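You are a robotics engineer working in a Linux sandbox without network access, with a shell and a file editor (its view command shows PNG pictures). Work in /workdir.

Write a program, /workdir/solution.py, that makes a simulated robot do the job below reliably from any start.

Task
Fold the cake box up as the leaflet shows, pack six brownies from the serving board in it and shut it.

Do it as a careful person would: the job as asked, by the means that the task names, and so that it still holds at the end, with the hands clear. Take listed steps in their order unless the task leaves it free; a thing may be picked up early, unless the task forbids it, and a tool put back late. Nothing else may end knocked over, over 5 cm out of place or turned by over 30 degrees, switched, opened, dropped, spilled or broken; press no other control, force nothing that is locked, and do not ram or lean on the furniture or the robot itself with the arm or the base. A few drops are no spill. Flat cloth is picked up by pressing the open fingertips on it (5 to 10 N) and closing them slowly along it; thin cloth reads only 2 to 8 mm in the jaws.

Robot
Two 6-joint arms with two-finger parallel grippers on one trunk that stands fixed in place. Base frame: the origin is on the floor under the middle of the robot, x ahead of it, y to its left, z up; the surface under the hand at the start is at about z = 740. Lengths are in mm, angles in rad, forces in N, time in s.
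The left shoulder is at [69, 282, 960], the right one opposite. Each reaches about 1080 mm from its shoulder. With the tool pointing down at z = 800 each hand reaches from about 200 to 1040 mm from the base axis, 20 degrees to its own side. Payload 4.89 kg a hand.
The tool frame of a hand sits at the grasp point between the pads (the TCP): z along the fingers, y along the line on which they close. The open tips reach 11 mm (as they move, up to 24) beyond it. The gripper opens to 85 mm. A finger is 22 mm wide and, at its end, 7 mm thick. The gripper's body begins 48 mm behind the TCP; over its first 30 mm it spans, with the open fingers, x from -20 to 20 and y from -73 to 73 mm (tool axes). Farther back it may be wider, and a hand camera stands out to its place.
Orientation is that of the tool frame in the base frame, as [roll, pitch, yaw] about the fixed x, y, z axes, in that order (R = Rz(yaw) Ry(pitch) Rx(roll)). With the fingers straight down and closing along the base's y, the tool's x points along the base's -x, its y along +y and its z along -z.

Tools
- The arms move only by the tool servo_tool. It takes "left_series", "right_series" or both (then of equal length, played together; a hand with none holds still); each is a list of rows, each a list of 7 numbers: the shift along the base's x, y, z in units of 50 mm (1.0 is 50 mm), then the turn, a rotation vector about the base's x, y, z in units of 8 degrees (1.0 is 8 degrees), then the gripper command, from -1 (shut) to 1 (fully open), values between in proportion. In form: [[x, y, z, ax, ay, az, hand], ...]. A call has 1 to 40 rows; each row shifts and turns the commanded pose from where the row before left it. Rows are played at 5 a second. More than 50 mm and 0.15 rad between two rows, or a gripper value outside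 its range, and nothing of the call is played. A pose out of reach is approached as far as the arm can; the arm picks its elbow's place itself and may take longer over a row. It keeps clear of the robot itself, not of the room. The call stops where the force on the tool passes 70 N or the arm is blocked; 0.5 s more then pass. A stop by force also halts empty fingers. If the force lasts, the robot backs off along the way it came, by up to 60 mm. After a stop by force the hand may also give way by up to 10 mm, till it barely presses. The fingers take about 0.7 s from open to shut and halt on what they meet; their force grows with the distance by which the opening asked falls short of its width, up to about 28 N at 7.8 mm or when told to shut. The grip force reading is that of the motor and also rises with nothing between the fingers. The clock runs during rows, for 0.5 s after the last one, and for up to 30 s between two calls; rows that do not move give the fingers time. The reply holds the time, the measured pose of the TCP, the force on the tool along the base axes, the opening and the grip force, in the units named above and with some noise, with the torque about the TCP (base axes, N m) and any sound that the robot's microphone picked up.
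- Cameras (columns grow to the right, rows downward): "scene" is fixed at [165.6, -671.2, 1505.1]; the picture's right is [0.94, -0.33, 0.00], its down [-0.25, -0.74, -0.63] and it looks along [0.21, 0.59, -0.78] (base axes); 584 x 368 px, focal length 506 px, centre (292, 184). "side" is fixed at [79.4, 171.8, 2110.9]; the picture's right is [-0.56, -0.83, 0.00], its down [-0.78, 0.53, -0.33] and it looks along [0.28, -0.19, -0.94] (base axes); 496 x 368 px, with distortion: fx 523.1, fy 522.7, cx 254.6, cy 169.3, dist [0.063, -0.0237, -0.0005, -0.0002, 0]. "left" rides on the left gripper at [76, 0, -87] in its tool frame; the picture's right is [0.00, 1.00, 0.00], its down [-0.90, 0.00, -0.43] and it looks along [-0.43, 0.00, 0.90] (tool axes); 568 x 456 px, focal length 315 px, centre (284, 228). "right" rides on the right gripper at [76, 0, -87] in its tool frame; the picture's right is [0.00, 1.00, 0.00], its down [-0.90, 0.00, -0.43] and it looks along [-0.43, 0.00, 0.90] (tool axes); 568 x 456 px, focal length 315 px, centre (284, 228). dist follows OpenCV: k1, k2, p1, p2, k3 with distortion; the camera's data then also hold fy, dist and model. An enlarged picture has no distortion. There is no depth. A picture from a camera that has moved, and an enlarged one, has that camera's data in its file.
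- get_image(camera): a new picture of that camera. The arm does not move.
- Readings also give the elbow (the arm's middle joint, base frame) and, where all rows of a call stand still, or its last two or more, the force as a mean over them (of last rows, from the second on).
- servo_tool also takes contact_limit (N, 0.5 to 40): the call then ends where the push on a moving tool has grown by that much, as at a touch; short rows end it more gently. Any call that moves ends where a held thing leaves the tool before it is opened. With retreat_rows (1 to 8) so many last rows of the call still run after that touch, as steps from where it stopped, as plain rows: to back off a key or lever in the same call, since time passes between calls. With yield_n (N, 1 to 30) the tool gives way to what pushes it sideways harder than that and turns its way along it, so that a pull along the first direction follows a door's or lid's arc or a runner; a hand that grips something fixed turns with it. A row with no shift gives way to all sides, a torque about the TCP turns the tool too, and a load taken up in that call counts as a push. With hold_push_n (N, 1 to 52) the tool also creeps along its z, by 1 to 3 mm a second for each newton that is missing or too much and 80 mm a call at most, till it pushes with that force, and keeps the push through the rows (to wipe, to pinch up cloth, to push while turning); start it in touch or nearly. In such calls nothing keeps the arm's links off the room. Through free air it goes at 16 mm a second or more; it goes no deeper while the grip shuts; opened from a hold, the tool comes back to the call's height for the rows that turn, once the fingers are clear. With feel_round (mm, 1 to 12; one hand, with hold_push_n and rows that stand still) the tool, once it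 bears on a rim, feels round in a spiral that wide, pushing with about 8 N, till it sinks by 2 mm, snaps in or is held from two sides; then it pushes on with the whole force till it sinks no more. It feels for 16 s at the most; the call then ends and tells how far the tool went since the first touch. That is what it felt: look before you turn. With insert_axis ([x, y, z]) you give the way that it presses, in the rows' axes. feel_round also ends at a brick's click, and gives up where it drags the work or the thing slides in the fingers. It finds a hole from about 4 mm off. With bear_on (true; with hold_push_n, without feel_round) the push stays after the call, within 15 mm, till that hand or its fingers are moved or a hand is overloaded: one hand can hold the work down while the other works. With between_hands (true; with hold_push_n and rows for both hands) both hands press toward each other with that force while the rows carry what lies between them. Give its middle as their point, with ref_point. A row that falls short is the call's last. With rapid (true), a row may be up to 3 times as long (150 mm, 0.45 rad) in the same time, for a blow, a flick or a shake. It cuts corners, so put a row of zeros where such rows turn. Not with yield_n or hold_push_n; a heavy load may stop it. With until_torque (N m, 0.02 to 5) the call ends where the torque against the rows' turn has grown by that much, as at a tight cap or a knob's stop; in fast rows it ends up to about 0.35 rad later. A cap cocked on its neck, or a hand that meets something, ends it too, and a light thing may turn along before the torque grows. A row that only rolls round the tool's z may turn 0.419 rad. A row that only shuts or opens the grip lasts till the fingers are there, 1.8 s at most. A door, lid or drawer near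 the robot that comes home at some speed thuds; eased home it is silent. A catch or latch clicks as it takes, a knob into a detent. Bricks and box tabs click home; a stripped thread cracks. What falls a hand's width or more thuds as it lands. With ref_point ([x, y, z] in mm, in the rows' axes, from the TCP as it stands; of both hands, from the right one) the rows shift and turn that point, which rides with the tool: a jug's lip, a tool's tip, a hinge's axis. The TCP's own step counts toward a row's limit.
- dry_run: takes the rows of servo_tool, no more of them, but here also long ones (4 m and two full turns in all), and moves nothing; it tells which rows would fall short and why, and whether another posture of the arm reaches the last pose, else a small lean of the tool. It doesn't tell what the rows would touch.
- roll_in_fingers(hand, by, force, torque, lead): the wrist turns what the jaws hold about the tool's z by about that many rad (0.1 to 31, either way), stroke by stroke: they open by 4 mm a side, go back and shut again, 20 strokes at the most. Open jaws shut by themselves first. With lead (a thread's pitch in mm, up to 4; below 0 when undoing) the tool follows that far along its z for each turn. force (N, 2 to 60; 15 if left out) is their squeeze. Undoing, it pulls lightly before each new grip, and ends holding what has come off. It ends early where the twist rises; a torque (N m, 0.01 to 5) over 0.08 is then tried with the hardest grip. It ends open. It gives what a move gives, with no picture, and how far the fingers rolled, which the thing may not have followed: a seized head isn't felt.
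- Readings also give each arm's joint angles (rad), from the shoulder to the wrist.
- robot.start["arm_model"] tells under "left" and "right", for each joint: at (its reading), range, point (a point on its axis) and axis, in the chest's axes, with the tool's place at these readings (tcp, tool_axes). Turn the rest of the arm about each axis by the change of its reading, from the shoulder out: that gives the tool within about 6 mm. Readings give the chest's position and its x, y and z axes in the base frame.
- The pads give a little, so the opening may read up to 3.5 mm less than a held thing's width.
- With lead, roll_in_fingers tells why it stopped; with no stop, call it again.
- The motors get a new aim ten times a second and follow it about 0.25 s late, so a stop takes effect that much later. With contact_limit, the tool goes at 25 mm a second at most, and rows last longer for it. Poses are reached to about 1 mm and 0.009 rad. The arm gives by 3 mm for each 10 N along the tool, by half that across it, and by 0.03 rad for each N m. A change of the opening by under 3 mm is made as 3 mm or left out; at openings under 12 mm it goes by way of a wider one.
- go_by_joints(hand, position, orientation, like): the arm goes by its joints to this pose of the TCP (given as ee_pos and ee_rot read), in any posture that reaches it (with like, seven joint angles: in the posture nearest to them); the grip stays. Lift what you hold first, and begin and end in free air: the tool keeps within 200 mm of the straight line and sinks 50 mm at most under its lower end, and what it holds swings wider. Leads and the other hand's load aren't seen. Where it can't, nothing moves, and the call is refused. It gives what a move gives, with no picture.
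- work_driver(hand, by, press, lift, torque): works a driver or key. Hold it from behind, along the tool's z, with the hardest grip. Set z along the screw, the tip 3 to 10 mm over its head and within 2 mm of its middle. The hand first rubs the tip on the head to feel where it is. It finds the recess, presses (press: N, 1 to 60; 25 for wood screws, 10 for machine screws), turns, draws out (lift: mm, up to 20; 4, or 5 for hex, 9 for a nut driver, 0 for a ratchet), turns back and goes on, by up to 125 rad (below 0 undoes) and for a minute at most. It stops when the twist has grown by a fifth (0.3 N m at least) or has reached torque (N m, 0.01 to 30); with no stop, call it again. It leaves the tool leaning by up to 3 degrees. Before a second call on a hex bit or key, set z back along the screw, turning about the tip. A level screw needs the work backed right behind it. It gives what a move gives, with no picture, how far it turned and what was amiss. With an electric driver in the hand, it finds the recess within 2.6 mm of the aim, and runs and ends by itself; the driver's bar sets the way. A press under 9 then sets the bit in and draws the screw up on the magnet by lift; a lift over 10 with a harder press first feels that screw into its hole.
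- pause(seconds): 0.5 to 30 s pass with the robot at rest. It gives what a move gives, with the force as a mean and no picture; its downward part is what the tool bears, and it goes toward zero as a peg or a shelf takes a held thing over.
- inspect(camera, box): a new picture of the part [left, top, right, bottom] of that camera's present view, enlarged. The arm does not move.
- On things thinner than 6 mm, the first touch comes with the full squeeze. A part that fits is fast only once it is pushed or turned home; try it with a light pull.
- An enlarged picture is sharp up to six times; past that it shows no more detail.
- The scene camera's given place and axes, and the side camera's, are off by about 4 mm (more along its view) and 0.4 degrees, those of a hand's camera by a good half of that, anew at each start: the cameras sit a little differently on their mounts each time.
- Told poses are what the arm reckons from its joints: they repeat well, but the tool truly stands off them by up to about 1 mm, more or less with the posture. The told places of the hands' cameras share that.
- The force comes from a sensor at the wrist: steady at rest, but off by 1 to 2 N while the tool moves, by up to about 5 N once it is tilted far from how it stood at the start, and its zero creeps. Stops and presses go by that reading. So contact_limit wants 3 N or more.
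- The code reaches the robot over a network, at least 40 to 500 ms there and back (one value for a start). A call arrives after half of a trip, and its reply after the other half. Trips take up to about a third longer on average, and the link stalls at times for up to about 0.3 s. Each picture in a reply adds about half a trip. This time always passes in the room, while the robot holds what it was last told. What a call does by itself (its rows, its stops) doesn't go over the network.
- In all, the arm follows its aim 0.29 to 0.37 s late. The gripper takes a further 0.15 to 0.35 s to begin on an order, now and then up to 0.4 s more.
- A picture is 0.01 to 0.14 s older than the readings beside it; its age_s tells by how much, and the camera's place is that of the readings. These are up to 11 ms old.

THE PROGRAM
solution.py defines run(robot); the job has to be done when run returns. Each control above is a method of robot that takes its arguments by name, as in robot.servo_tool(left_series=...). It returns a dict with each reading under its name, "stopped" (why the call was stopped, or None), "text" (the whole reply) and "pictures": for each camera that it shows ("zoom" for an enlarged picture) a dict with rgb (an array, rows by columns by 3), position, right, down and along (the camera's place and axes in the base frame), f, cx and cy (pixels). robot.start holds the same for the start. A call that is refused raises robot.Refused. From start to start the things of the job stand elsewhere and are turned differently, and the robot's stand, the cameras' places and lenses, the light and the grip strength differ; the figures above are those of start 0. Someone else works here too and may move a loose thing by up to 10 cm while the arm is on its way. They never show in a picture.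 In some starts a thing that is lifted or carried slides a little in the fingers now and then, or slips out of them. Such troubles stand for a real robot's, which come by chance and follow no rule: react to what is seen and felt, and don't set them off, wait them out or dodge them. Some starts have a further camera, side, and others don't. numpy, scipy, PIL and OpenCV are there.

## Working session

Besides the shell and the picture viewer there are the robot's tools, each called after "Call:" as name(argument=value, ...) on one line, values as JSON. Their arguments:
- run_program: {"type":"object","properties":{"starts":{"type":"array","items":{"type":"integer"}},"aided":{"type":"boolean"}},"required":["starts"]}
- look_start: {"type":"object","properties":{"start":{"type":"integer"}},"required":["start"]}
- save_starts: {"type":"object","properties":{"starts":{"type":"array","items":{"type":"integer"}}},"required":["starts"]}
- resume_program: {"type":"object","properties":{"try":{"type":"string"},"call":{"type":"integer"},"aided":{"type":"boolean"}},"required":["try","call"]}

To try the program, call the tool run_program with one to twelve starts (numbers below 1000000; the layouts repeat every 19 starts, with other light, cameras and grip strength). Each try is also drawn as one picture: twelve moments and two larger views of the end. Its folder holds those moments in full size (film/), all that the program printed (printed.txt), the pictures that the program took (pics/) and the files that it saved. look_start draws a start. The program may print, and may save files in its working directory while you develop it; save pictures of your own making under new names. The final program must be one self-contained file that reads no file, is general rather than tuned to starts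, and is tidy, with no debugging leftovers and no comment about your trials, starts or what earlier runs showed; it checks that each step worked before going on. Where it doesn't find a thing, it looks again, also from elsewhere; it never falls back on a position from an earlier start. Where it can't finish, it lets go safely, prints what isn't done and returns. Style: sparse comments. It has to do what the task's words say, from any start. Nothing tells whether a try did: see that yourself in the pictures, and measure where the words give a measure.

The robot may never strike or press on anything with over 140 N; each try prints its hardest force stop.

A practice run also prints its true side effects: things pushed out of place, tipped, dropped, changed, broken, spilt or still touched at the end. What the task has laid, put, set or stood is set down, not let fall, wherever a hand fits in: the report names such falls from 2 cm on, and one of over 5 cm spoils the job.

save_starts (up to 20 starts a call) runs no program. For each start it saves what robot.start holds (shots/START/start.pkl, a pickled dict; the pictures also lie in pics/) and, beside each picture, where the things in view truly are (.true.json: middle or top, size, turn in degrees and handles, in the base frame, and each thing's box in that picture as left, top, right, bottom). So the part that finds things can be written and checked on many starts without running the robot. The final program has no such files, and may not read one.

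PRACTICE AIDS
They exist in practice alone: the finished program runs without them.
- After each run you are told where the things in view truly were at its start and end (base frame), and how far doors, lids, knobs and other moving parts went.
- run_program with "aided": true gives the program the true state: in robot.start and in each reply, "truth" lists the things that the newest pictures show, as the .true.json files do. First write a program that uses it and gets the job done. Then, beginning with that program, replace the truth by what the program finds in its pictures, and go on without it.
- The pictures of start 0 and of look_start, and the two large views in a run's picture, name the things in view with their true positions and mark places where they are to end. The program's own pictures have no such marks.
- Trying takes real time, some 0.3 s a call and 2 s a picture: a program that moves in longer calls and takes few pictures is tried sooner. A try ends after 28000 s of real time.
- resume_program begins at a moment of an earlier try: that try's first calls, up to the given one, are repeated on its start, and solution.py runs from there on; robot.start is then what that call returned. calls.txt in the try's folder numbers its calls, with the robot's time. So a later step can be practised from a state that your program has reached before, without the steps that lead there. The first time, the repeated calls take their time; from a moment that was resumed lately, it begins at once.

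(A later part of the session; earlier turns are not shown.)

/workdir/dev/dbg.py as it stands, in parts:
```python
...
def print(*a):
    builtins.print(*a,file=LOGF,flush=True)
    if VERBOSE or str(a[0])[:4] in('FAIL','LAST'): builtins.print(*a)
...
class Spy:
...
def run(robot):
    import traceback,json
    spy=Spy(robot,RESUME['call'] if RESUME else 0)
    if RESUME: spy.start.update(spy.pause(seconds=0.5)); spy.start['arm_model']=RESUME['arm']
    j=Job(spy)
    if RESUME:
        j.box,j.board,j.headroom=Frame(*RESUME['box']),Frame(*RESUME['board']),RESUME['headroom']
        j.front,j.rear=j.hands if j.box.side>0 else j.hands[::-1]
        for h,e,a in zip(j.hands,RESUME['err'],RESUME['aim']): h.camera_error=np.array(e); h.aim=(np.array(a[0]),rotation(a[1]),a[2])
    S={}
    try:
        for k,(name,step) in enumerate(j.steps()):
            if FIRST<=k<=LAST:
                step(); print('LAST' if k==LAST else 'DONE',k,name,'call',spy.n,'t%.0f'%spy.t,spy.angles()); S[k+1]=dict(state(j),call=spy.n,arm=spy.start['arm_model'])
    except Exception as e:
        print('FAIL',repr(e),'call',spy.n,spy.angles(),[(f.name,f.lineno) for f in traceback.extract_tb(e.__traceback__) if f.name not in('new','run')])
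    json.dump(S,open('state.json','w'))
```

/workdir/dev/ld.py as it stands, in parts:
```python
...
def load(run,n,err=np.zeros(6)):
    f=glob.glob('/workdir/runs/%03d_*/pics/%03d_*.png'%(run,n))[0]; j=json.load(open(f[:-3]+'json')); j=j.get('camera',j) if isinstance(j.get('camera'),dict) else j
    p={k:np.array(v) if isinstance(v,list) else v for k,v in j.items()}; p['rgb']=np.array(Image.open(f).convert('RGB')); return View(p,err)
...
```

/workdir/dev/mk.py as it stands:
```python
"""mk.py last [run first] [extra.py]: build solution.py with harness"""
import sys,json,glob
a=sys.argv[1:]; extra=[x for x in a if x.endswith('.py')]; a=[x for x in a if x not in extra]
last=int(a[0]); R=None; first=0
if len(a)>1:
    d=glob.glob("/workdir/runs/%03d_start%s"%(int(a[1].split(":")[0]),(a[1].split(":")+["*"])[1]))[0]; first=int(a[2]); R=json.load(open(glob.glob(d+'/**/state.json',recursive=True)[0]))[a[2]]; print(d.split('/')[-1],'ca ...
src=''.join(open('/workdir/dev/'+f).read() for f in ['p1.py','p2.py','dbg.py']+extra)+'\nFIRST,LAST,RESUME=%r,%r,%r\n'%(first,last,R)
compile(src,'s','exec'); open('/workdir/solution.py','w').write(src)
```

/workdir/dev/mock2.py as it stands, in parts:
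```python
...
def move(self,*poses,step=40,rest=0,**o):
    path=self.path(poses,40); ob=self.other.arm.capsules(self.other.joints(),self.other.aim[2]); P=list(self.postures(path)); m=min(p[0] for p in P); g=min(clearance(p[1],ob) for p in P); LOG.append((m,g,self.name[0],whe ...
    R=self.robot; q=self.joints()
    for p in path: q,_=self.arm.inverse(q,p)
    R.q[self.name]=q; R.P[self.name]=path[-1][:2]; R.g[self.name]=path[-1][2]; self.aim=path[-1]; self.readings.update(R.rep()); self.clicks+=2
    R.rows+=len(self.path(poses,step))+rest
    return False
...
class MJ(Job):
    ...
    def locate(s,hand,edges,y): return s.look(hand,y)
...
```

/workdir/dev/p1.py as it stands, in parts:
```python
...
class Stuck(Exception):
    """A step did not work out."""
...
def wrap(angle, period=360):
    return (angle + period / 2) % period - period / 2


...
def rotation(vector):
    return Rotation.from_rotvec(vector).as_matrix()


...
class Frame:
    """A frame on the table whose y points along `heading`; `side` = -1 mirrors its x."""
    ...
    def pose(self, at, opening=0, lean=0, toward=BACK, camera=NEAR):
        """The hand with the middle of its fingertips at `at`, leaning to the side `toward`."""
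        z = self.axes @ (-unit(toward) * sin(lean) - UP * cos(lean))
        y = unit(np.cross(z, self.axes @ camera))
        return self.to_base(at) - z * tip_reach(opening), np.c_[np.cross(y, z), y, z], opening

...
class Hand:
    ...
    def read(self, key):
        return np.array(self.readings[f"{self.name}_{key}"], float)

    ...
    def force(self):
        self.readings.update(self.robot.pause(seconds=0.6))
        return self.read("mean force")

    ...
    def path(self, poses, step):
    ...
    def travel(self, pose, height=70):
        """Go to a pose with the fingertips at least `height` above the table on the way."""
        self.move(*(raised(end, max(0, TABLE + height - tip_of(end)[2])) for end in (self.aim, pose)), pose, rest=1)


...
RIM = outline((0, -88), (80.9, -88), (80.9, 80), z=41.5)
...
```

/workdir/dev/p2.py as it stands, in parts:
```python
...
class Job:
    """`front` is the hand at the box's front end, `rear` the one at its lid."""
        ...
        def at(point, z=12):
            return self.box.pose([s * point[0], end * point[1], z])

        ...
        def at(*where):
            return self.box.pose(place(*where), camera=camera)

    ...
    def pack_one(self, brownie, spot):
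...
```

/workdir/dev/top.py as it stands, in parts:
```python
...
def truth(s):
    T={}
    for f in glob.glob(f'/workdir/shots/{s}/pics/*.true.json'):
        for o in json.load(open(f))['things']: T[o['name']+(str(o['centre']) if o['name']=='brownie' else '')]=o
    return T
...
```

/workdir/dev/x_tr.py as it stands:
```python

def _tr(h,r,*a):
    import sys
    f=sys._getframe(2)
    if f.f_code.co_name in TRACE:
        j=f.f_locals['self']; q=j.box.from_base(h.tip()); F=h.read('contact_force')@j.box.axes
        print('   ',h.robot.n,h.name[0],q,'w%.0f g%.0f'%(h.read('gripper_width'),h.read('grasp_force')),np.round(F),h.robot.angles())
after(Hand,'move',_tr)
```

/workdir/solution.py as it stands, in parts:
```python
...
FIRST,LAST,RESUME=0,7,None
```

View /workdir/runs/064_start3/film.png

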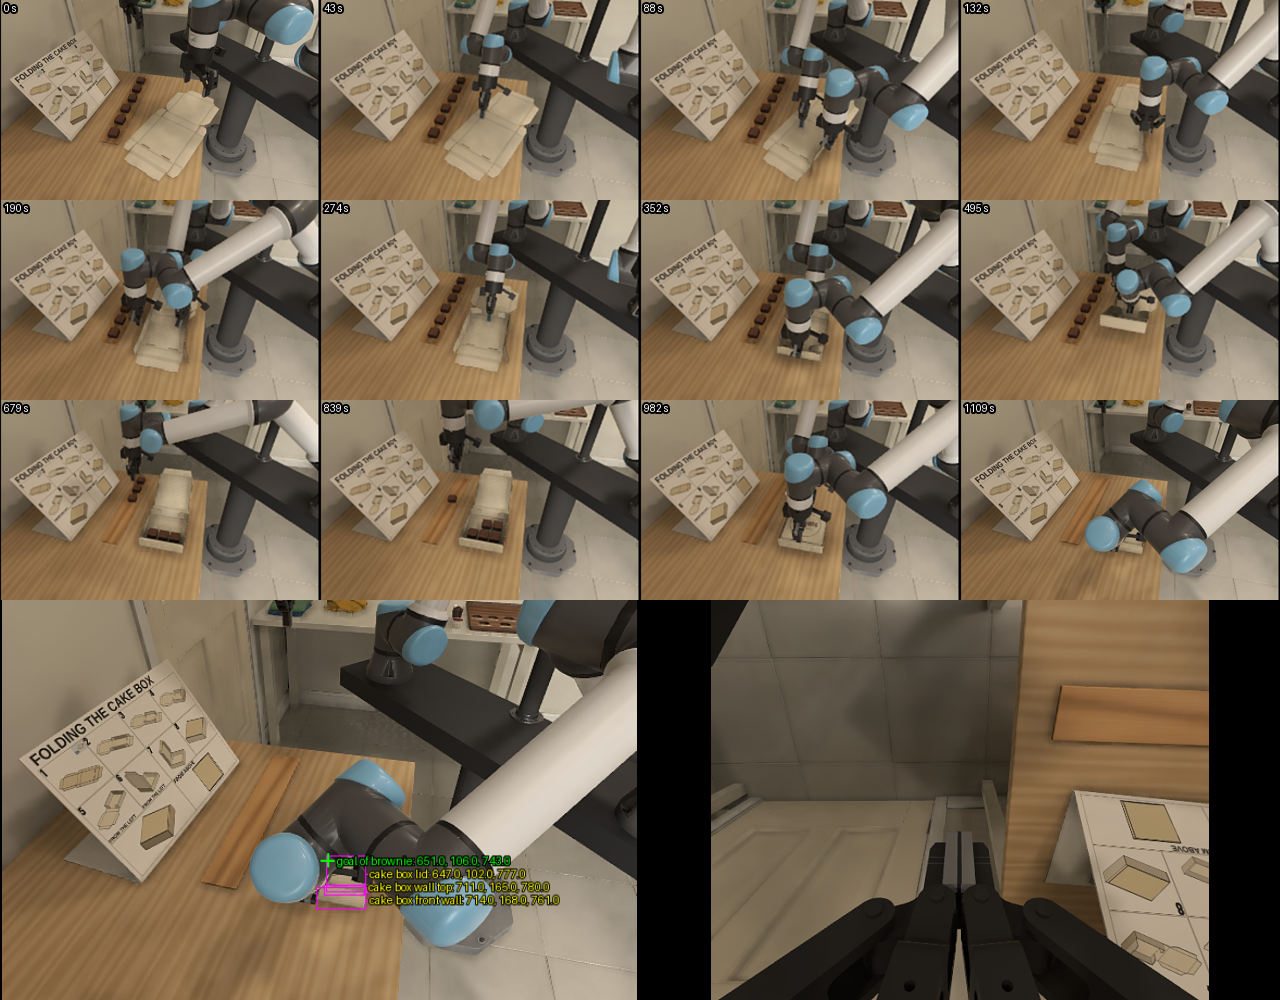

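```bash
cd /workdir; ls runs/064_start3/pics | grep png | tr '\n' ' ' | cut -c1-1200; echo; sed -n '279,312p' runs/064_start3/calls.txt | awk '{printf "%s:%s:%s ", $1,$2,substr($4,1,3)}'; echo; cat dev/mont.py; cat dev/ld.py
```

```text
000_left.png 000_right.png 000_scene.png 000_side.png 007_right.png 009_right.png 012_right.png 016_left.png 018_left.png 021_left.png 030_left.png 054_left.png 060_left.png 070_left.png 079_left.png 101_left.png 111_right.png 120_right.png 130_left.png 144_left.png 187_left.png 205_right.png 240_left.png 243_left.png 248_left.png 257_left.png 261_left.png 271_left.png 275_left.png 285_left.png 289_left.png 298_left.png 303_left.png 312_left.png 316_left.png 326_left.png 329_left.png 333_left.png 342_left.png 346_left.png 350_left.png 359_left.png 362_left.png 366_left.png 376_left.png 379_left.png 383_left.png 392_left.png 396_left.png 400_left.png 409_left.png 412_left.png 416_left.png 426_left.png 429_left.png 433_left.png 442_left.png 471_left.png 474_right.png 503_left.png 507_right.png 

279:724.5:get 280:726.2:ser 281:728.6:ser 282:728.7:get 283:730.4:ser 284:732.2:ser 285:734.0:ser 286:734.1:get 287:735.4:ser 288:737.3:ser 289:739.3:ser 290:742.9:ser 291:745.9:ser 292:747.8:ser 293:749.2:ser 294:752.3:ser 295:752.3:get 296:754.1:ser 297:756.5:ser 298:756.5:get 299:758.3:ser 300:760.1:ser 301:761.9:ser 302:761.9:get 303:763.2:ser 304:765.2:ser 305:767.1:ser 306:770.7:ser 307:773.7:ser 308:775.7:ser 309:777.0:ser 310:779.9:ser 311:780.0:get 312:781.8:ser 
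import sys,cv2,numpy as np,glob,os
# usage: mont.py out cols width files...
out=sys.argv[1]; cols=int(sys.argv[2]); W=int(sys.argv[3]); fs=sys.argv[4:]
ims=[]
for f in fs:
    im=cv2.imread(f); h=int(W*0.75); s=min(W/im.shape[1],h/im.shape[0])
    im=cv2.resize(im,None,fx=s,fy=s,interpolation=cv2.INTER_AREA if s<1 else cv2.INTER_CUBIC)
    c=np.zeros((h,W,3),np.uint8); c[:im.shape[0],:im.shape[1]]=im[:h,:W]
    cv2.putText(c,os.path.basename(f)[:-4],(3,14),0,0.5,(0,255,255),1); ims.append(c)
while len(ims)%cols: ims.append(ims[0]*0)
cv2.imwrite(out,np.vstack([np.hstack(ims[i:i+cols]) for i in range(0,len(ims),cols)]))
import sys,json,glob; sys.path.insert(0,'/workdir/dev')
from p1 import *
from PIL import Image
np.set_printoptions(precision=1,suppress=True,linewidth=200)
def load(run,n,err=np.zeros(6)):
    f=glob.glob('/workdir/runs/%03d_*/pics/%03d_*.png'%(run,n))[0]; j=json.load(open(f[:-3]+'json')); j=j.get('camera',j) if isinstance(j.get('camera'),dict) else j
    p={k:np.array(v) if isinstance(v,list) else v for k,v in j.items()}; p['rgb']=np.array(Image.open(f).convert('RGB')); return View(p,err)
def draw(v,F,E,reach=3):
    im=cv2.resize(np.array(v.picture['rgb']),None,fx=1.3,fy=1.3); found,px=find_edges(v,F,E,reach)
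    for p,f in zip(v.pixels(F.to_base(E[:,:3])),found): cv2.circle(im,tuple(((p+.5)*1.3).astype(int)),1,(0,255,0) if f else (255,0,0),-1)
    return im
def save(ims,cols=2):
    ims=ims+[ims[0]*0]*(-len(ims)%cols); cv2.imwrite('/tmp/m.png',np.vstack([np.hstack(ims[i:i+cols]) for i in range(0,len(ims),cols)])[:,:,::-1])
```

```bash
cd /workdir; P=runs/064_start3/pics; python dev/mont.py /tmp/m.png 3 440 $P/333_left.png $P/342_left.png $P/350_left.png $P/471_left.png $P/474_right.png $P/130_left.png $P/144_left.png $P/120_right.png $P/111_right.png
```

```text
(no output)
```

View /tmp/m.png

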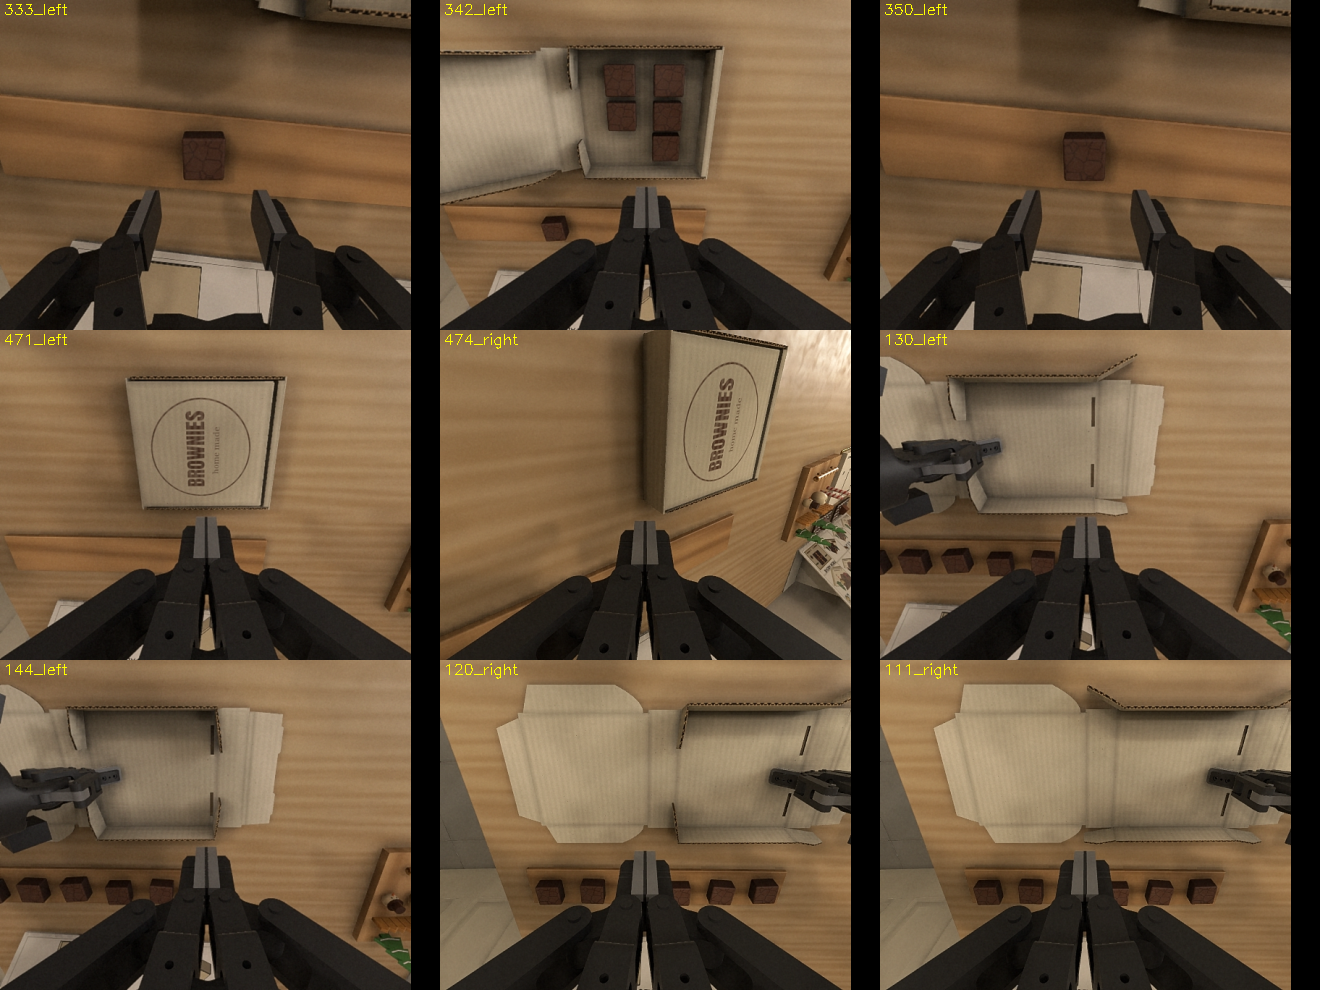

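```bash
cd /workdir; ls runs/064_start3; python - <<'E'
import sys; sys.path.insert(0,'dev')
from top import truth
for n in range(19):
    T=truth(n); print(n,[o.get('size') for o in T.values() if o['name']=='brownie'][:6])
E
python -c "
import json;print([o for o in json.load(open('/workdir/shots/3/pics/000_scene.true.json'))if 'brownie'==o['name']][:2])" 2>&1 | cut -c1-600
```

```text
calls.txt
film
film.png
log.txt
pics
printed.txt
solution.py
state.json
0 [[38.0, 38.0, 22.0], [38.0, 38.0, 22.0], [38.0, 38.0, 22.0], [38.0, 38.0, 22.0], [38.0, 38.0, 22.0], [38.0, 38.0, 22.0]]
1 [[38.0, 38.0, 22.0], [38.0, 38.0, 22.0], [38.0, 38.0, 22.0], [38.0, 38.0, 22.0], [38.0, 38.0, 22.0], [38.0, 38.0, 22.0]]
2 [[38.0, 38.0, 22.0], [38.0, 38.0, 22.0], [38.0, 38.0, 22.0], [38.0, 38.0, 22.0], [38.0, 38.0, 22.0], [38.0, 38.0, 22.0]]
3 [[38.0, 38.0, 22.0], [38.0, 38.0, 22.0], [38.0, 38.0, 22.0], [38.0, 38.0, 22.0], [38.0, 38.0, 22.0], [38.0, 38.0, 22.0]]
4 [[38.0, 38.0, 22.0], [38.0, 38.0, 22.0], [38.0, 38.0, 22.0], [38.0, 38.0, 22.0], [38.0, 38.0, 22.0], [38.0, 38.0, 22.0]]
5 [[38.0, 38.0, 22.0], [38.0, 38.0, 22.0], [38.0, 38.0, 22.0], [38.0, 38.0, 22.0], [38.0, 38.0, 22.0], [38.0, 38.0, 22.0]]
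6 [[38.0, 38.0, 22.0], [38.0, 38.0, 22.0], [38.0, 38.0, 22.0], [38.0, 38.0, 22.0], [38.0, 38.0, 22.0], [38.0, 38.0, 22.0]]
7 [[38.0, 38.0, 22.0], [38.0, 38.0, 22.0], [38.0, 38.0, 22.0], [38.0, 38.0, 22.0], [38.0, 38.0, 22.0], [38.0, 38.0, 22.0]]
8 [[38.0, 38.0, 22.0], [38.0, 38.0, 22.0], [38.0, 38.0, 22.0], [38.0, 38.0, 22.0], [38.0, 38.0, 22.0], [38.0, 38.0, 22.0]]
9 [[38.0, 38.0, 22.0], [38.0, 38.0, 22.0], [38.0, 38.0, 22.0], [38.0, 38.0, 22.0], [38.0, 38.0, 22.0], [38.0, 38.0, 22.0]]
10 [[38.0, 38.0, 22.0], [38.0, 38.0, 22.0], [38.0, 38.0, 22.0], [38.0, 38.0, 22.0], [38.0, 38.0, 22.0], [38.0, 38.0, 22.0]]
11 [[38.0, 38.0, 22.0], [38.0, 38.0, 22.0], [38.0, 38.0, 22.0], [38.0, 38.0, 22.0], [38.0, 38.0, 22.0], [38.0, 38.0, 22.0]]
12 [[38.0, 38.0, 22.0], [38.0, 38.0, 22.0], [38.0, 38.0, 22.0], [38.0, 38.0, 22.0], [38.0, 38.0, 22.0], [38.0, 38.0, 22.0]]
13 [[38.0, 38.0, 22.0], [38.0, 38.0, 22.0], [38.0, 38.0, 22.0], [38.0, 38.0, 22.0], [38.0, 38.0, 22.0], [38.0, 38.0, 22.0]]
14 [[38.0, 38.0, 22.0], [38.0, 38.0, 22.0], [38.0, 38.0, 22.0], [38.0, 38.0, 22.0], [38.0, 38.0, 22.0], [38.0, 38.0, 22.0]]
15 [[38.0, 38.0, 22.0], [38.0, 38.0, 22.0], [38.0, 38.0, 22.0], [38.0, 38.0, 22.0], [38.0, 38.0, 22.0], [38.0, 38.0, 22.0]]
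16 [[38.0, 38.0, 22.0], [38.0, 38.0, 22.0], [38.0, 38.0, 22.0], [38.0, 38.0, 22.0], [38.0, 38.0, 22.0], [38.0, 38.0, 22.0]]
17 [[38.0, 38.0, 22.0], [38.0, 38.0, 22.0], [38.0, 38.0, 22.0], [38.0, 38.0, 22.0], [38.0, 38.0, 22.0], [38.0, 38.0, 22.0]]
18 [[38.0, 38.0, 22.0], [38.0, 38.0, 22.0], [38.0, 38.0, 22.0], [38.0, 38.0, 22.0], [38.0, 38.0, 22.0], [38.0, 38.0, 22.0]]
Traceback (most recent call last):
  File "<string>", line 2, in <module>
    import json;print([o for o in json.load(open('/workdir/shots/3/pics/000_scene.true.json'))if 'brownie'==o['name']][:2])
                                                                                                            ~^^^^^^^^
TypeError: string indices must be integers, not 'str'
```

```bash
cd /workdir/dev; python - <<'E'
s=open('mk.py').read()
s=s.replace("a=sys.argv[1:];","a=sys.argv[1:]; at=[int(x[1:]) for x in a if x[0]=='@']; a=[x for x in a if x[0]!='@'];")
s=s.replace("src=''","if at: R['call']=at[0]; R['aim']=None\nsrc=''")
open('mk.py','w').write(s)
s=open('dbg.py').read()
s=s.replace("for h,e,a in zip(j.hands,RESUME['err'],RESUME['aim']): h.camera_error=np.array(e); h.aim=(np.array(a[0]),rotation(a[1]),a[2])","for h,e in zip(j.hands,RESUME['err']): h.camera_error=np.array(e)\n        for h,a in zip(j.hands,RESUME['aim'] or []): h.aim=(np.array(a[0]),rotation(a[1]),a[2])")
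open('dbg.py','w').write(s)
E
cat > x_pk.py <<'E'
TRACE=['pack_one']
Spy.angles=lambda s:' '.join('%s'%np.round(o['centre'],1) for o in s.br if o['centre'][2]>756)
_p=Job.pack_one
def _po(s,b,spot):
    s.cnt=s.__dict__.get('cnt',0)+1
    if s.cnt>2: raise Stuck('enough')
    print('  pick',b.origin,b.heading); return _p(s,b,spot)
Job.pack_one=_po
_s=Spy.__getattr__
E
python mk.py 6 64:3 6 @279 x_tr.py x_pk.py
```

```text
064_start3 call 196
```

Call:
resume_program(try="064_start3", call=279, aided=true)

```text
start 3: the program ran to its end; ended at 787 s after 38 calls; force stops 0; side effects: brownie broken; picture: runs/065_start3/film.png
truly, at the start (base frame, mm): cake box middle [659.0, 134.0, 741.0], turned 113.0 degrees; brownie middle [728.0, -91.0, 759.0], turned -136.0 degrees; cake box inside top [658.0, 133.0, 743.0], turned 113.0 degrees; brownie middle [671.0, -136.0, 759.0], turned -132.0 degrees; brownie middle [779.0, -40.0, 759.0], turned -141.0 degrees; brownie middle [569.0, -238.0, 759.0], turned -135.0 degrees; brownie middle [620.0, -187.0, 759.0], turned -139.0 degrees; brownie middle [830.0, 11.0, 759.0], turned -134.0 degrees; cake box right back ear middle [523.0, 186.0, 741.0], turned to 0.0 degrees (shut 90.0, open 0.0); cake box right side middle [620.0, 227.0, 741.0], turned to 0.0 degrees (shut 90.0, open 0.0); cake box back wall middle [562.0, 93.0, 741.0], turned to -0.0 degrees (shut 90.0, open 0.0); cake box right lid wing middle [430.0, 137.0, 741.0], turned to 0.0 degrees (shut 90.0, open 0.0); cake box lid middle [469.0, 53.0, 741.0], turned to 0.0 degrees (shut 90.0, open 0.0); cake box right front ear middle [719.0, 269.0, 741.0], turned to 0.0 degrees (shut 90.0, open 0.0); cake box left back ear middle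 [602.0, 0.0, 741.0], turned to 0.0 degrees (shut 90.0, open 0.0); cake box front wall middle [757.0, 176.0, 741.0], turned to -0.0 degrees (shut 90.0, open 0.0)
truly, at the end (base frame, mm): cake box middle [647.0, 105.0, 741.0], turned 134.0 degrees; brownie middle [639.0, 159.0, 754.0], turned -136.0 degrees; cake box inside top [646.0, 103.0, 743.0], turned 134.0 degrees; brownie middle [670.0, 126.0, 754.0], turned -136.0 degrees; brownie middle [701.0, 94.0, 754.0], turned -136.0 degrees; brownie middle [595.0, 116.0, 754.0], turned -136.0 degrees; brownie middle [626.0, 84.0, 754.0], turned -136.0 degrees; brownie middle [672.0, -135.0, 759.0], turned -132.0 degrees; cake box left lid wing middle [566.0, -80.0, 814.0], turned to 93.5 degrees (shut 90.0, open 0.0); cake box left back ear middle [627.0, 1.0, 761.0], turned to 81.4 degrees (shut 90.0, open 0.0); cake box lid middle [510.0, -29.0, 800.0], turned to -0.6 degrees (shut 90.0, open 0.0); serving board middle [701.0, -115.0, 744.0], turned -137.0 degrees; cake box lid flap middle [456.0, -81.0, 854.0], turned to 47.1 degrees (shut 90.0, open 0.0); cake box left side middle [705.0, 46.0, 761.0], turned to 88.7 degrees (shut 90.0, open 0.0); cake box back wall middle [573.0, 32.0, 751.0], turned to 29.4 degrees (shut 90.0, open 0.0); cake box right lid wing middle [460.0, 29.0, 814.0], turned to 93.1 degrees (shut 90.0, open 0.0)
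truly, parts that move: cake box right back ear turns from 90 (shut) to 0 (open) degrees: 0 at the start, -55.3 to 160.8 on the way, 82.8 at the end; cake box right side turns from 90 (shut) to 0 (open) degrees: 0 at the start, 0 to 153.8 on the way, 89.3 at the end; cake box back wall turns from 90 (shut) to 0 (open) degrees: -0 at the start, -0.1 to 89.8 on the way, 29.4 at the end; cake box right lid wing turns from 90 (shut) to 0 (open) degrees: 0 at the start, 0 to 172 on the way, 93.1 at the end; cake box lid turns from 90 (shut) to 0 (open) degrees: 0 at the start, -1.2 to 1 on the way, -0.6 at the end; cake box right front ear turns from 90 (shut) to 0 (open) degrees: 0 at the start, -55.3 to 157.3 on the way, 89.5 at the end; cake box left back ear turns from 90 (shut) to 0 (open) degrees: 0 at the start, -26.6 to 155.6 on the way, 81.4 at the end; cake box front wall turns from 90 (shut) to 0 (open) degrees: -0 at the start, -0 to 91.1 on the way, 89.2 at the end
FAIL Stuck('enough') call 317 [ 672. -135.  759.] [('pack', 949), ('_po', 1093)]
```

```bash
cd /workdir; cat $(ls -d runs/* | tail -1)/log.txt | cut -c1-130
```

```text
  loc 282 l [1.5 0.7] -0.1 f28 [ 671. -135.  759.]
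  pick [ 672.5 -136.3  740. ] 48.3681672884228
    288 l [-189.3  151.2   89.7] w52 g0 [ 1. -0.  0.] [ 671. -135.  759.]
    290 l [-188.3  151.4   43.1] w52 g0 [ 0. -0.  0.] [ 671. -135.  759.]
    291 l [-188.5  151.4   12.9] w52 g0 [ 1. -0.  1.] [ 671. -135.  759.]
    292 l [-188.6  151.3   12.5] w34 g0 [ 0.  0. -0.] [ 671. -136.  759.]
    293 l [-45.3  31.3  52.9] w34 g0 [0. 0. 0.] [ 671. -135.  759.]
    294 l [-45.1  31.3   7.8] w34 g0 [0. 0. 0.] [ 671. -135.  759.]
    295 l [-45.1  31.2   8.8] w46 g0 [ 0. -0.  0.] [ 671. -135.  759.]
    296 l [-45.   31.5  68.7] w46 g0 [ 1.  0. -0.] [ 671. -135.  759.]
  loc 298 l [1.6 0.7] -0.2 f30 [ 671. -135.  759.]
  pick [ 673.  -135.2  740. ] 47.37990119713082
    304 l [-189.1  150.2   89.6] w52 g0 [1. 0. 0.] [ 671. -135.  759.]
    306 l [-188.2  150.2   42.5] w52 g0 [ 0. -0.  1.] [ 671. -135.  759.]
    307 l [-188.3  150.1   12.8] w52 g0 [1. 0. 0.] [ 671. -135.  759.]
    308 l [-187.9  150.2   12.2] w35 g0 [ 1. -0.  1.] [ 672. -135.  759.]
    309 l [-45.3  31.6  52.5] w35 g0 [ 0. -0. -0.] [ 672. -135.  759.]
    310 l [-45.6  30.6   7.4] w35 g0 [1. 0. 0.] [ 672. -135.  759.]
    311 l [-45.6  30.6   8.4] w46 g0 [1. 0. 1.] [ 672. -135.  759.]
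    312 l [-45.3  30.6  68.9] w46 g0 [ 0. -0. -0.] [ 672. -135.  759.]
  loc 314 l [1.6 0.9] -0.1 f33 [ 672. -135.  759.]
FAIL Stuck('enough') call 317 [ 672. -135.  759.] [('pack', 949), ('_po', 1093)]
```

```bash
cd /workdir/dev; cat > x_pk.py <<'E'
TRACE=['pack_one']
Spy.angles=lambda s:' '.join('%s'%np.round(o['centre'],1) for o in s.br if abs(o['centre'][0]-671)<25 and o['centre'][1]<-100)
_n=Spy.note
def _note(s,r):
    _n(s,r)
    if 243<=s.n<=250 and r.get('text'): print('TXT',s.n,r['text'][:900].replace('\n',' | ')); print([o for o in s.br if abs(o['centre'][0]-671)<25 and o['centre'][1]<-100])
Spy.note=_note
def pack(s):
    b=Frame(672.5,-136.3,48.4); s.locate(s.front,RIM,0); s.pack_one(b,s.SPOTS[3])
Job.pack=pack
E
sed -n '238,254p' ../runs/064_start3/calls.txt | tr '\n' ';'; python mk.py 6 64:3 6 @240 x_tr.py x_pk.py; cd ..;  P=runs/064_start3/pics; python dev/mont.py /tmp/m.png 3 440 $P/275_left.png $P/289_left.png $P/298_left.png $P/303_left.png $P/326_left.png $P/333_left.png
```

```text
238 644.9 s servo_tool;239 647.8 s servo_tool;240 647.9 s get_image;241 649.7 s servo_tool;242 652.1 s servo_tool;243 653.9 s servo_tool;244 654.0 s get_image;245 655.3 s servo_tool;246 657.2 s servo_tool;247 659.3 s servo_tool;248 664.2 s servo_tool;249 667.1 s servo_tool;250 669.1 s servo_tool;251 670.5 s servo_tool;252 672.7 s servo_tool;253 672.8 s get_image;254 674.6 s servo_tool;064_start3 call 196
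```

View /tmp/m.png

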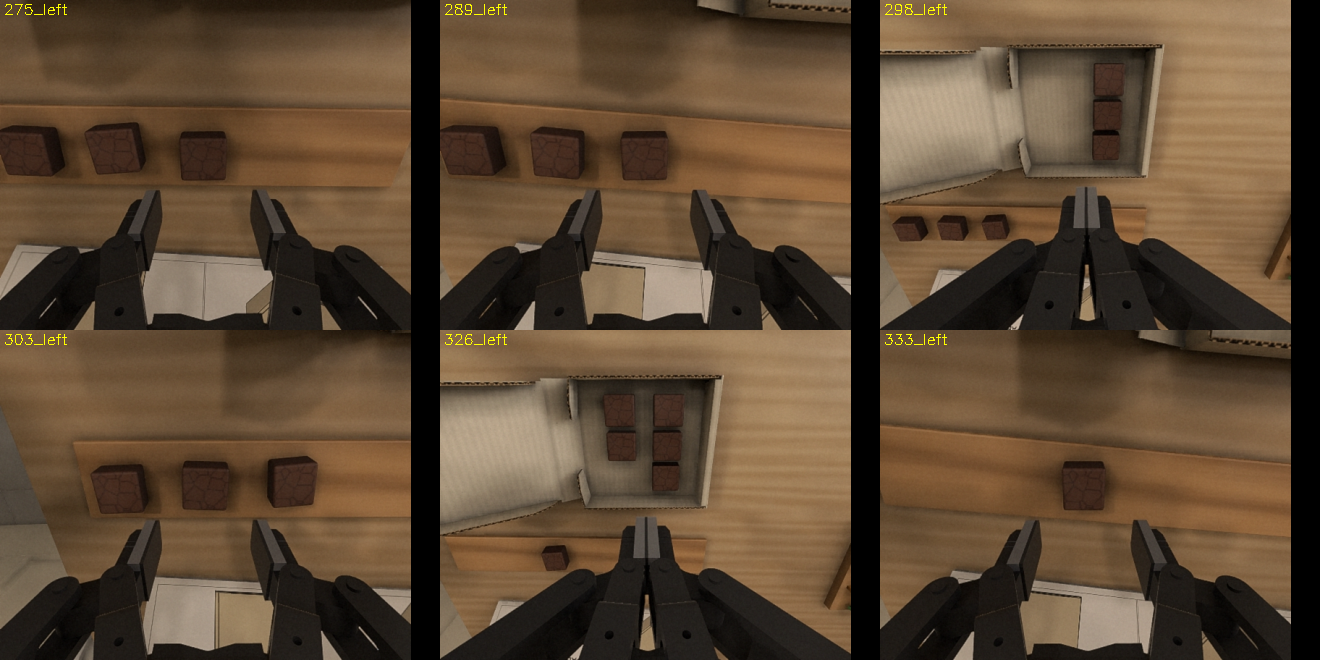

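Call:
resume_program(try="064_start3", call=240, aided=true)

```text
start 3: the program ran to its end; ended at 673 s after 14 calls; force stops 0; side effects: none; picture: runs/066_start3/film.png
truly, at the start (base frame, mm): cake box middle [659.0, 134.0, 741.0], turned 113.0 degrees; brownie middle [728.0, -91.0, 759.0], turned -136.0 degrees; cake box inside top [658.0, 133.0, 743.0], turned 113.0 degrees; brownie middle [671.0, -136.0, 759.0], turned -132.0 degrees; brownie middle [779.0, -40.0, 759.0], turned -141.0 degrees; brownie middle [569.0, -238.0, 759.0], turned -135.0 degrees; brownie middle [620.0, -187.0, 759.0], turned -139.0 degrees; brownie middle [830.0, 11.0, 759.0], turned -134.0 degrees; cake box right back ear middle [523.0, 186.0, 741.0], turned to 0.0 degrees (shut 90.0, open 0.0); cake box right side middle [620.0, 227.0, 741.0], turned to 0.0 degrees (shut 90.0, open 0.0); cake box back wall middle [562.0, 93.0, 741.0], turned to -0.0 degrees (shut 90.0, open 0.0); cake box right lid wing middle [430.0, 137.0, 741.0], turned to 0.0 degrees (shut 90.0, open 0.0); cake box lid middle [469.0, 53.0, 741.0], turned to 0.0 degrees (shut 90.0, open 0.0); cake box right front ear middle [719.0, 269.0, 741.0], turned to 0.0 degrees (shut 90.0, open 0.0); cake box left back ear middle [602.0, 0.0, 741.0], turned to 0.0 degrees (shut 90.0, open 0.0); cake box front wall middle [757.0, 176.0, 741.0], turned to -0.0 degrees (shut 90.0, open 0.0)
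truly, at the end (base frame, mm): cake box middle [647.0, 105.0, 741.0], turned 134.0 degrees; brownie middle [639.0, 159.0, 754.0], turned -136.0 degrees; cake box inside top [646.0, 103.0, 743.0], turned 134.0 degrees; brownie middle [670.0, 126.0, 754.0], turned -136.0 degrees; brownie middle [701.0, 94.0, 754.0], turned -136.0 degrees; brownie middle [594.0, 116.0, 754.0], turned -136.0 degrees; brownie middle [620.0, -187.0, 759.0], turned -139.0 degrees; brownie middle [569.0, -238.0, 759.0], turned -135.0 degrees; cake box right side middle [591.0, 163.0, 761.0], turned to 89.3 degrees (shut 90.0, open 0.0); cake box right back ear middle [544.0, 88.0, 761.0], turned to 82.8 degrees (shut 90.0, open 0.0); cake box back wall middle [573.0, 32.0, 751.0], turned to 29.4 degrees (shut 90.0, open 0.0); cake box wall top middle [708.0, 163.0, 781.0], turned to 87.7 degrees (shut 90.0, open 0.0); cake box inner wall middle [705.0, 160.0, 762.0], turned to 91.2 degrees (shut 90.0, open 0.0); cake box left back ear middle [627.0, 1.0, 761.0], turned to 81.4 degrees (shut 90.0, open 0.0); cake box front wall middle [710.0, 165.0, 761.0], turned to 89.2 degrees (shut 90.0, open 0.0); cake box left side middle [705.0, 46.0, 761.0], turned to 88.7 degrees (shut 90.0, open 0.0)
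truly, parts that move: cake box right back ear turns from 90 (shut) to 0 (open) degrees: 0 at the start, -55.3 to 160.8 on the way, 82.8 at the end; cake box right side turns from 90 (shut) to 0 (open) degrees: 0 at the start, 0 to 153.8 on the way, 89.3 at the end; cake box back wall turns from 90 (shut) to 0 (open) degrees: -0 at the start, -0.1 to 89.8 on the way, 29.4 at the end; cake box right lid wing turns from 90 (shut) to 0 (open) degrees: 0 at the start, 0 to 172 on the way, 93.1 at the end; cake box lid turns from 90 (shut) to 0 (open) degrees: 0 at the start, -1.2 to 1 on the way, -0.6 at the end; cake box right front ear turns from 90 (shut) to 0 (open) degrees: 0 at the start, -55.3 to 157.3 on the way, 89.5 at the end; cake box left back ear turns from 90 (shut) to 0 (open) degrees: 0 at the start, -26.6 to 155.6 on the way, 81.4 at the end; cake box front wall turns from 90 (shut) to 0 (open) degrees: -0 at the start, -0 to 91.1 on the way, 89.2 at the end
LAST 6 packing call 254 t673
```

```bash
cd /workdir; cat $(ls -d runs/* | tail -1)/log.txt | cut -c1-620 | tail -16
```

```text
TXT 247 taken
[{'name': 'brownie', 'centre': [671.0, -136.0, 759.0], 'size': [38.0, 38.0, 22.0], 'yaw': -132.0, 'tilt': 0, 'foot_top_z': [748.0, 770.0]}]
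TXT 248 time: 657.9 | left_ee_pos: [671.9, -135.6, 803.6] | left_ee_rot: [-3.141, 0.005, 2.407] | left_contact_force: [-0.4, 0.4, 0.5] | left_moment: [-0.05, -0.02, 0.04] | left_gripper_width: 51.5 | left_grasp_force: 0.1 | left_joint angles: [0.574, 0.979, 0.0, 0.988, 1.972, 1.571, -0.159] | left_elbow: [352.1, 221.9, 1197.1] | right_ee_pos: [456.9, -373.3, 1063.7] | right_ee_rot: [3.14, 0.004, 2.342] | right_contact_force: [0.4, 0.8, 0.2] | right_moment: [-0.12, 0.04, -0.02] | right_gripper_width: 0.0 | right_grasp_force: 22.9 | right_joint angles: [-0.225, -0.264, 0.0, 2.002, 1.742, 1.571, 0.574] | right_elbow
[{'name': 'brownie', 'centre': [671.0, -136.0, 759.0], 'size': [38.0, 38.0, 22.0], 'yaw': -132.0, 'tilt': 0, 'foot_top_z': [748.0, 770.0]}]
    248 l [-188.6  150.4   43.5] w52 g0 [1. 0. 0.] [ 671. -136.  759.]
TXT 249 time: 659.9 | left_ee_pos: [671.8, -135.7, 773.9] | left_ee_rot: [3.14, 0.005, 2.408] | left_contact_force: [-0.2, 0.8, 0.8] | left_moment: [-0.13, -0.02, 0.03] | left_gripper_width: 51.5 | left_grasp_force: 0.1 | left_joint angles: [0.574, 1.014, 0.0, 1.004, 2.023, 1.571, -0.159] | left_elbow: [359.0, 218.1, 1185.2] | right_ee_pos: [456.9, -373.3, 1063.7] | right_ee_rot: [3.14, 0.004, 2.342] | right_contact_force: [0.5, 0.8, 0.3] | right_moment: [-0.13, 0.05, -0.01] | right_gripper_width: 0.0 | right_grasp_force: 23.3 | right_joint angles: [-0.225, -0.264, 0.0, 2.002, 1.742, 1.571, 0.574] | right_elbow: 
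[{'name': 'brownie', 'centre': [671.0, -136.0, 759.0], 'size': [38.0, 38.0, 22.0], 'yaw': -132.0, 'tilt': 0, 'foot_top_z': [748.0, 770.0]}]
    249 l [-188.6  150.5   13.8] w52 g0 [ 1. -0.  1.] [ 671. -136.  759.]
TXT 250 time: 661.8 | left_ee_pos: [671.6, -135.5, 775.6] | left_ee_rot: [3.14, 0.005, 2.408] | left_contact_force: [-0.3, 0.5, 0.8] | left_mean force: [-0.31, 0.57, 0.84] | left_moment: [-0.07, -0.01, 0.03] | left_gripper_width: 33.6 | left_grasp_force: 1.7 | left_joint angles: [0.574, 1.011, 0.0, 1.004, 2.019, 1.571, -0.159] | left_elbow: [357.9, 218.2, 1186.1] | right_ee_pos: [456.9, -373.3, 1063.7] | right_ee_rot: [3.14, 0.004, 2.342] | right_contact_force: [0.5, 1.0, 0.5] | right_mean force: [0.26, 0.96, 0.27] | right_moment: [-0.15, 0.06, -0.02] | right_gripper_width: 0.0 | right_grasp_force: 23.4 | right_j
[{'name': 'brownie', 'centre': [672.0, -135.0, 759.0], 'size': [38.0, 38.0, 22.0], 'yaw': -132.0, 'tilt': 0, 'foot_top_z': [748.0, 770.0]}]
    250 l [-188.3  150.5   13.3] w34 g2 [ 1. -0.  1.] [ 672. -135.  759.]
    251 l [46.1 31.  53.3] w34 g2 [0. 0. 0.] 
    252 l [46.1 31.   8.6] w34 g2 [ 0. -0.  0.] 
    253 l [46.1 31.   9.6] w46 g0 [ 1. -0.  1.] 
    254 l [46.3 31.2 69. ] w46 g0 [ 1. -0. -0.] 
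LAST 6 packing call 254 t673 
```

```bash
cd /workdir/dev; cat > x_pk.py <<'E'
TRACE=[]
def pack(s):
    h=s.front
    def go(b,seq):
        F=Frame(b[0],b[1],s.box.heading+wrap(b[2]-s.box.heading,90),s.box.side)
        at=lambda z,o:F.pose([0,0,z],o)
        h.travel(at(60,52),100); h.move(at(13,52),step=8,rest=1); out=[]
        for o in seq:
            n=s.robot.n; h.move(at(13,o),rest=5 if o<44 else 3)
            if o<44:
                v=[[h.read('gripper_width'),h.read('grasp_force')]]
                for _ in range(2): h.force(); v.append([h.read('gripper_width'),h.read('grasp_force')])
                out.append('%g:w%.1f g%.1f'%(o,*np.mean(v,0)))
        h.move(at(13,52),rest=3); h.move(at(70,52)); print('LAST',' | '.join(out))
    go((671,-136,-132),[41,38,35,32,44,38,35,44,38,35,32,29,44,38,35,44,38,35,32,29,26,44,38,35,32])
    go((620,-187,-139),[34.5,52]*12)
Job.pack=pack
E
python mk.py 6 64:3 6 @240 x_tr.py x_pk.py
```

```text
064_start3 call 196
```

Call:
resume_program(try="064_start3", call=240, aided=true)

```text
start 3: the program ran to its end; ended at 833 s after 122 calls; force stops 0; side effects: brownie broken; picture: runs/067_start3/film.png
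truly, at the start (base frame, mm): cake box middle [659.0, 134.0, 741.0], turned 113.0 degrees; brownie middle [728.0, -91.0, 759.0], turned -136.0 degrees; cake box inside top [658.0, 133.0, 743.0], turned 113.0 degrees; brownie middle [671.0, -136.0, 759.0], turned -132.0 degrees; brownie middle [779.0, -40.0, 759.0], turned -141.0 degrees; brownie middle [569.0, -238.0, 759.0], turned -135.0 degrees; brownie middle [620.0, -187.0, 759.0], turned -139.0 degrees; brownie middle [830.0, 11.0, 759.0], turned -134.0 degrees; cake box right back ear middle [523.0, 186.0, 741.0], turned to 0.0 degrees (shut 90.0, open 0.0); cake box right side middle [620.0, 227.0, 741.0], turned to 0.0 degrees (shut 90.0, open 0.0); cake box back wall middle [562.0, 93.0, 741.0], turned to -0.0 degrees (shut 90.0, open 0.0); cake box right lid wing middle [430.0, 137.0, 741.0], turned to 0.0 degrees (shut 90.0, open 0.0); cake box lid middle [469.0, 53.0, 741.0], turned to 0.0 degrees (shut 90.0, open 0.0); cake box right front ear middle [719.0, 269.0, 741.0], turned to 0.0 degrees (shut 90.0, open 0.0); cake box left back ear middle [602.0, 0.0, 741.0], turned to 0.0 degrees (shut 90.0, open 0.0); cake box front wall middle [757.0, 176.0, 741.0], turned to -0.0 degrees (shut 90.0, open 0.0)
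truly, at the end (base frame, mm): cake box middle [647.0, 105.0, 741.0], turned 134.0 degrees; brownie middle [639.0, 159.0, 754.0], turned -136.0 degrees; cake box inside top [646.0, 103.0, 743.0], turned 134.0 degrees; brownie middle [670.0, 126.0, 754.0], turned -136.0 degrees; brownie middle [701.0, 94.0, 754.0], turned -136.0 degrees; brownie middle [569.0, -238.0, 759.0], turned -135.0 degrees; brownie middle [620.0, -188.0, 759.0], turned -139.0 degrees; brownie middle [671.0, -136.0, 759.0], turned -132.0 degrees; cake box left lid wing middle [566.0, -80.0, 814.0], turned to 93.5 degrees (shut 90.0, open 0.0); serving board middle [701.0, -115.0, 744.0], turned -137.0 degrees; cake box lid middle [510.0, -29.0, 800.0], turned to -0.6 degrees (shut 90.0, open 0.0); cake box lid flap middle [456.0, -81.0, 854.0], turned to 47.1 degrees (shut 90.0, open 0.0); cake box left back ear middle [627.0, 1.0, 761.0], turned to 81.4 degrees (shut 90.0, open 0.0); cake box back wall middle [573.0, 32.0, 751.0], turned to 29.4 degrees (shut 90.0, open 0.0); cake box left side middle [705.0, 46.0, 761.0], turned to 88.7 degrees (shut 90.0, open 0.0); leaflet middle [879.0, -260.0, 873.0], turned -141.0 degrees
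truly, parts that move: cake box right back ear turns from 90 (shut) to 0 (open) degrees: 0 at the start, 0 to 82.8 on the way, 82.8 at the end; cake box right side turns from 90 (shut) to 0 (open) degrees: 0 at the start, 0 to 89.3 on the way, 89.3 at the end; cake box back wall turns from 90 (shut) to 0 (open) degrees: -0 at the start, -0 to 29.4 on the way, 29.4 at the end; cake box right lid wing turns from 90 (shut) to 0 (open) degrees: 0 at the start, 0 to 0 on the way, 0 at the end; cake box lid turns from 90 (shut) to 0 (open) degrees: 0 at the start, -0.6 to 0 on the way, -0.6 at the end; cake box right front ear turns from 90 (shut) to 0 (open) degrees: 0 at the start, 0 to 89.5 on the way, 89.5 at the end; cake box left back ear turns from 90 (shut) to 0 (open) degrees: 0 at the start, 0 to 81.4 on the way, 81.4 at the end; cake box front wall turns from 90 (shut) to 0 (open) degrees: -0 at the start, -0 to 89.2 on the way, 89.2 at the end
LAST 41:w41.2 g0.0 | 38:w38.4 g0.1 | 35:w34.0 g2.1 | 32:w32.4 g3.9 | 38:w38.0 g0.0 | 35:w34.7 g1.5 | 38:w38.0 g0.4 | 35:w34.7 g1.9 | 32:w32.9 g3.2 | 29:w29.8 g0.4 | 38:w37.5 g0.1 | 35:w34.7 g0.0 | 38:w37.5 g0.0 | 35:w34.7 g0.1 | 32:w32.0 g0.0 | 29:w29.2 g0.8 | 26:w26.5 g3.6 | 38:w38.4 g0.1 | 35:w35.2 g0.0 | 32:w32.4 g0.1
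LAST 34.5:w34.7 g1.4 | 34.5:w33.6 g2.6 | 34.5:w34.7 g1.5 | 34.5:w34.5 g2.1 | 34.5:w34.7 g1.3 | 34.5:w34.9 g1.6 | 34.5:w34.0 g2.3 | 34.5:w35.2 g1.6 | 34.5:w34.7 g1.7 | 34.5:w35.2 g1.2 | 34.5:w34.5 g1.7 | 34.5:w34.7 g1.4
LAST 6 packing call 362 t833 bw=29 Lbe=81 Llidwg=94 Ls=89 lid=-1 lidflap=47
```

```bash
cd /workdir; grep STOP $(ls -d runs/* | tail -1)/log.txt | cut -c1-60
```

```text
  STOP 273 stopped in row 6 (left hand): the held thing left
  STOP 333 stopped in row 6 (left hand): the held thing left
```

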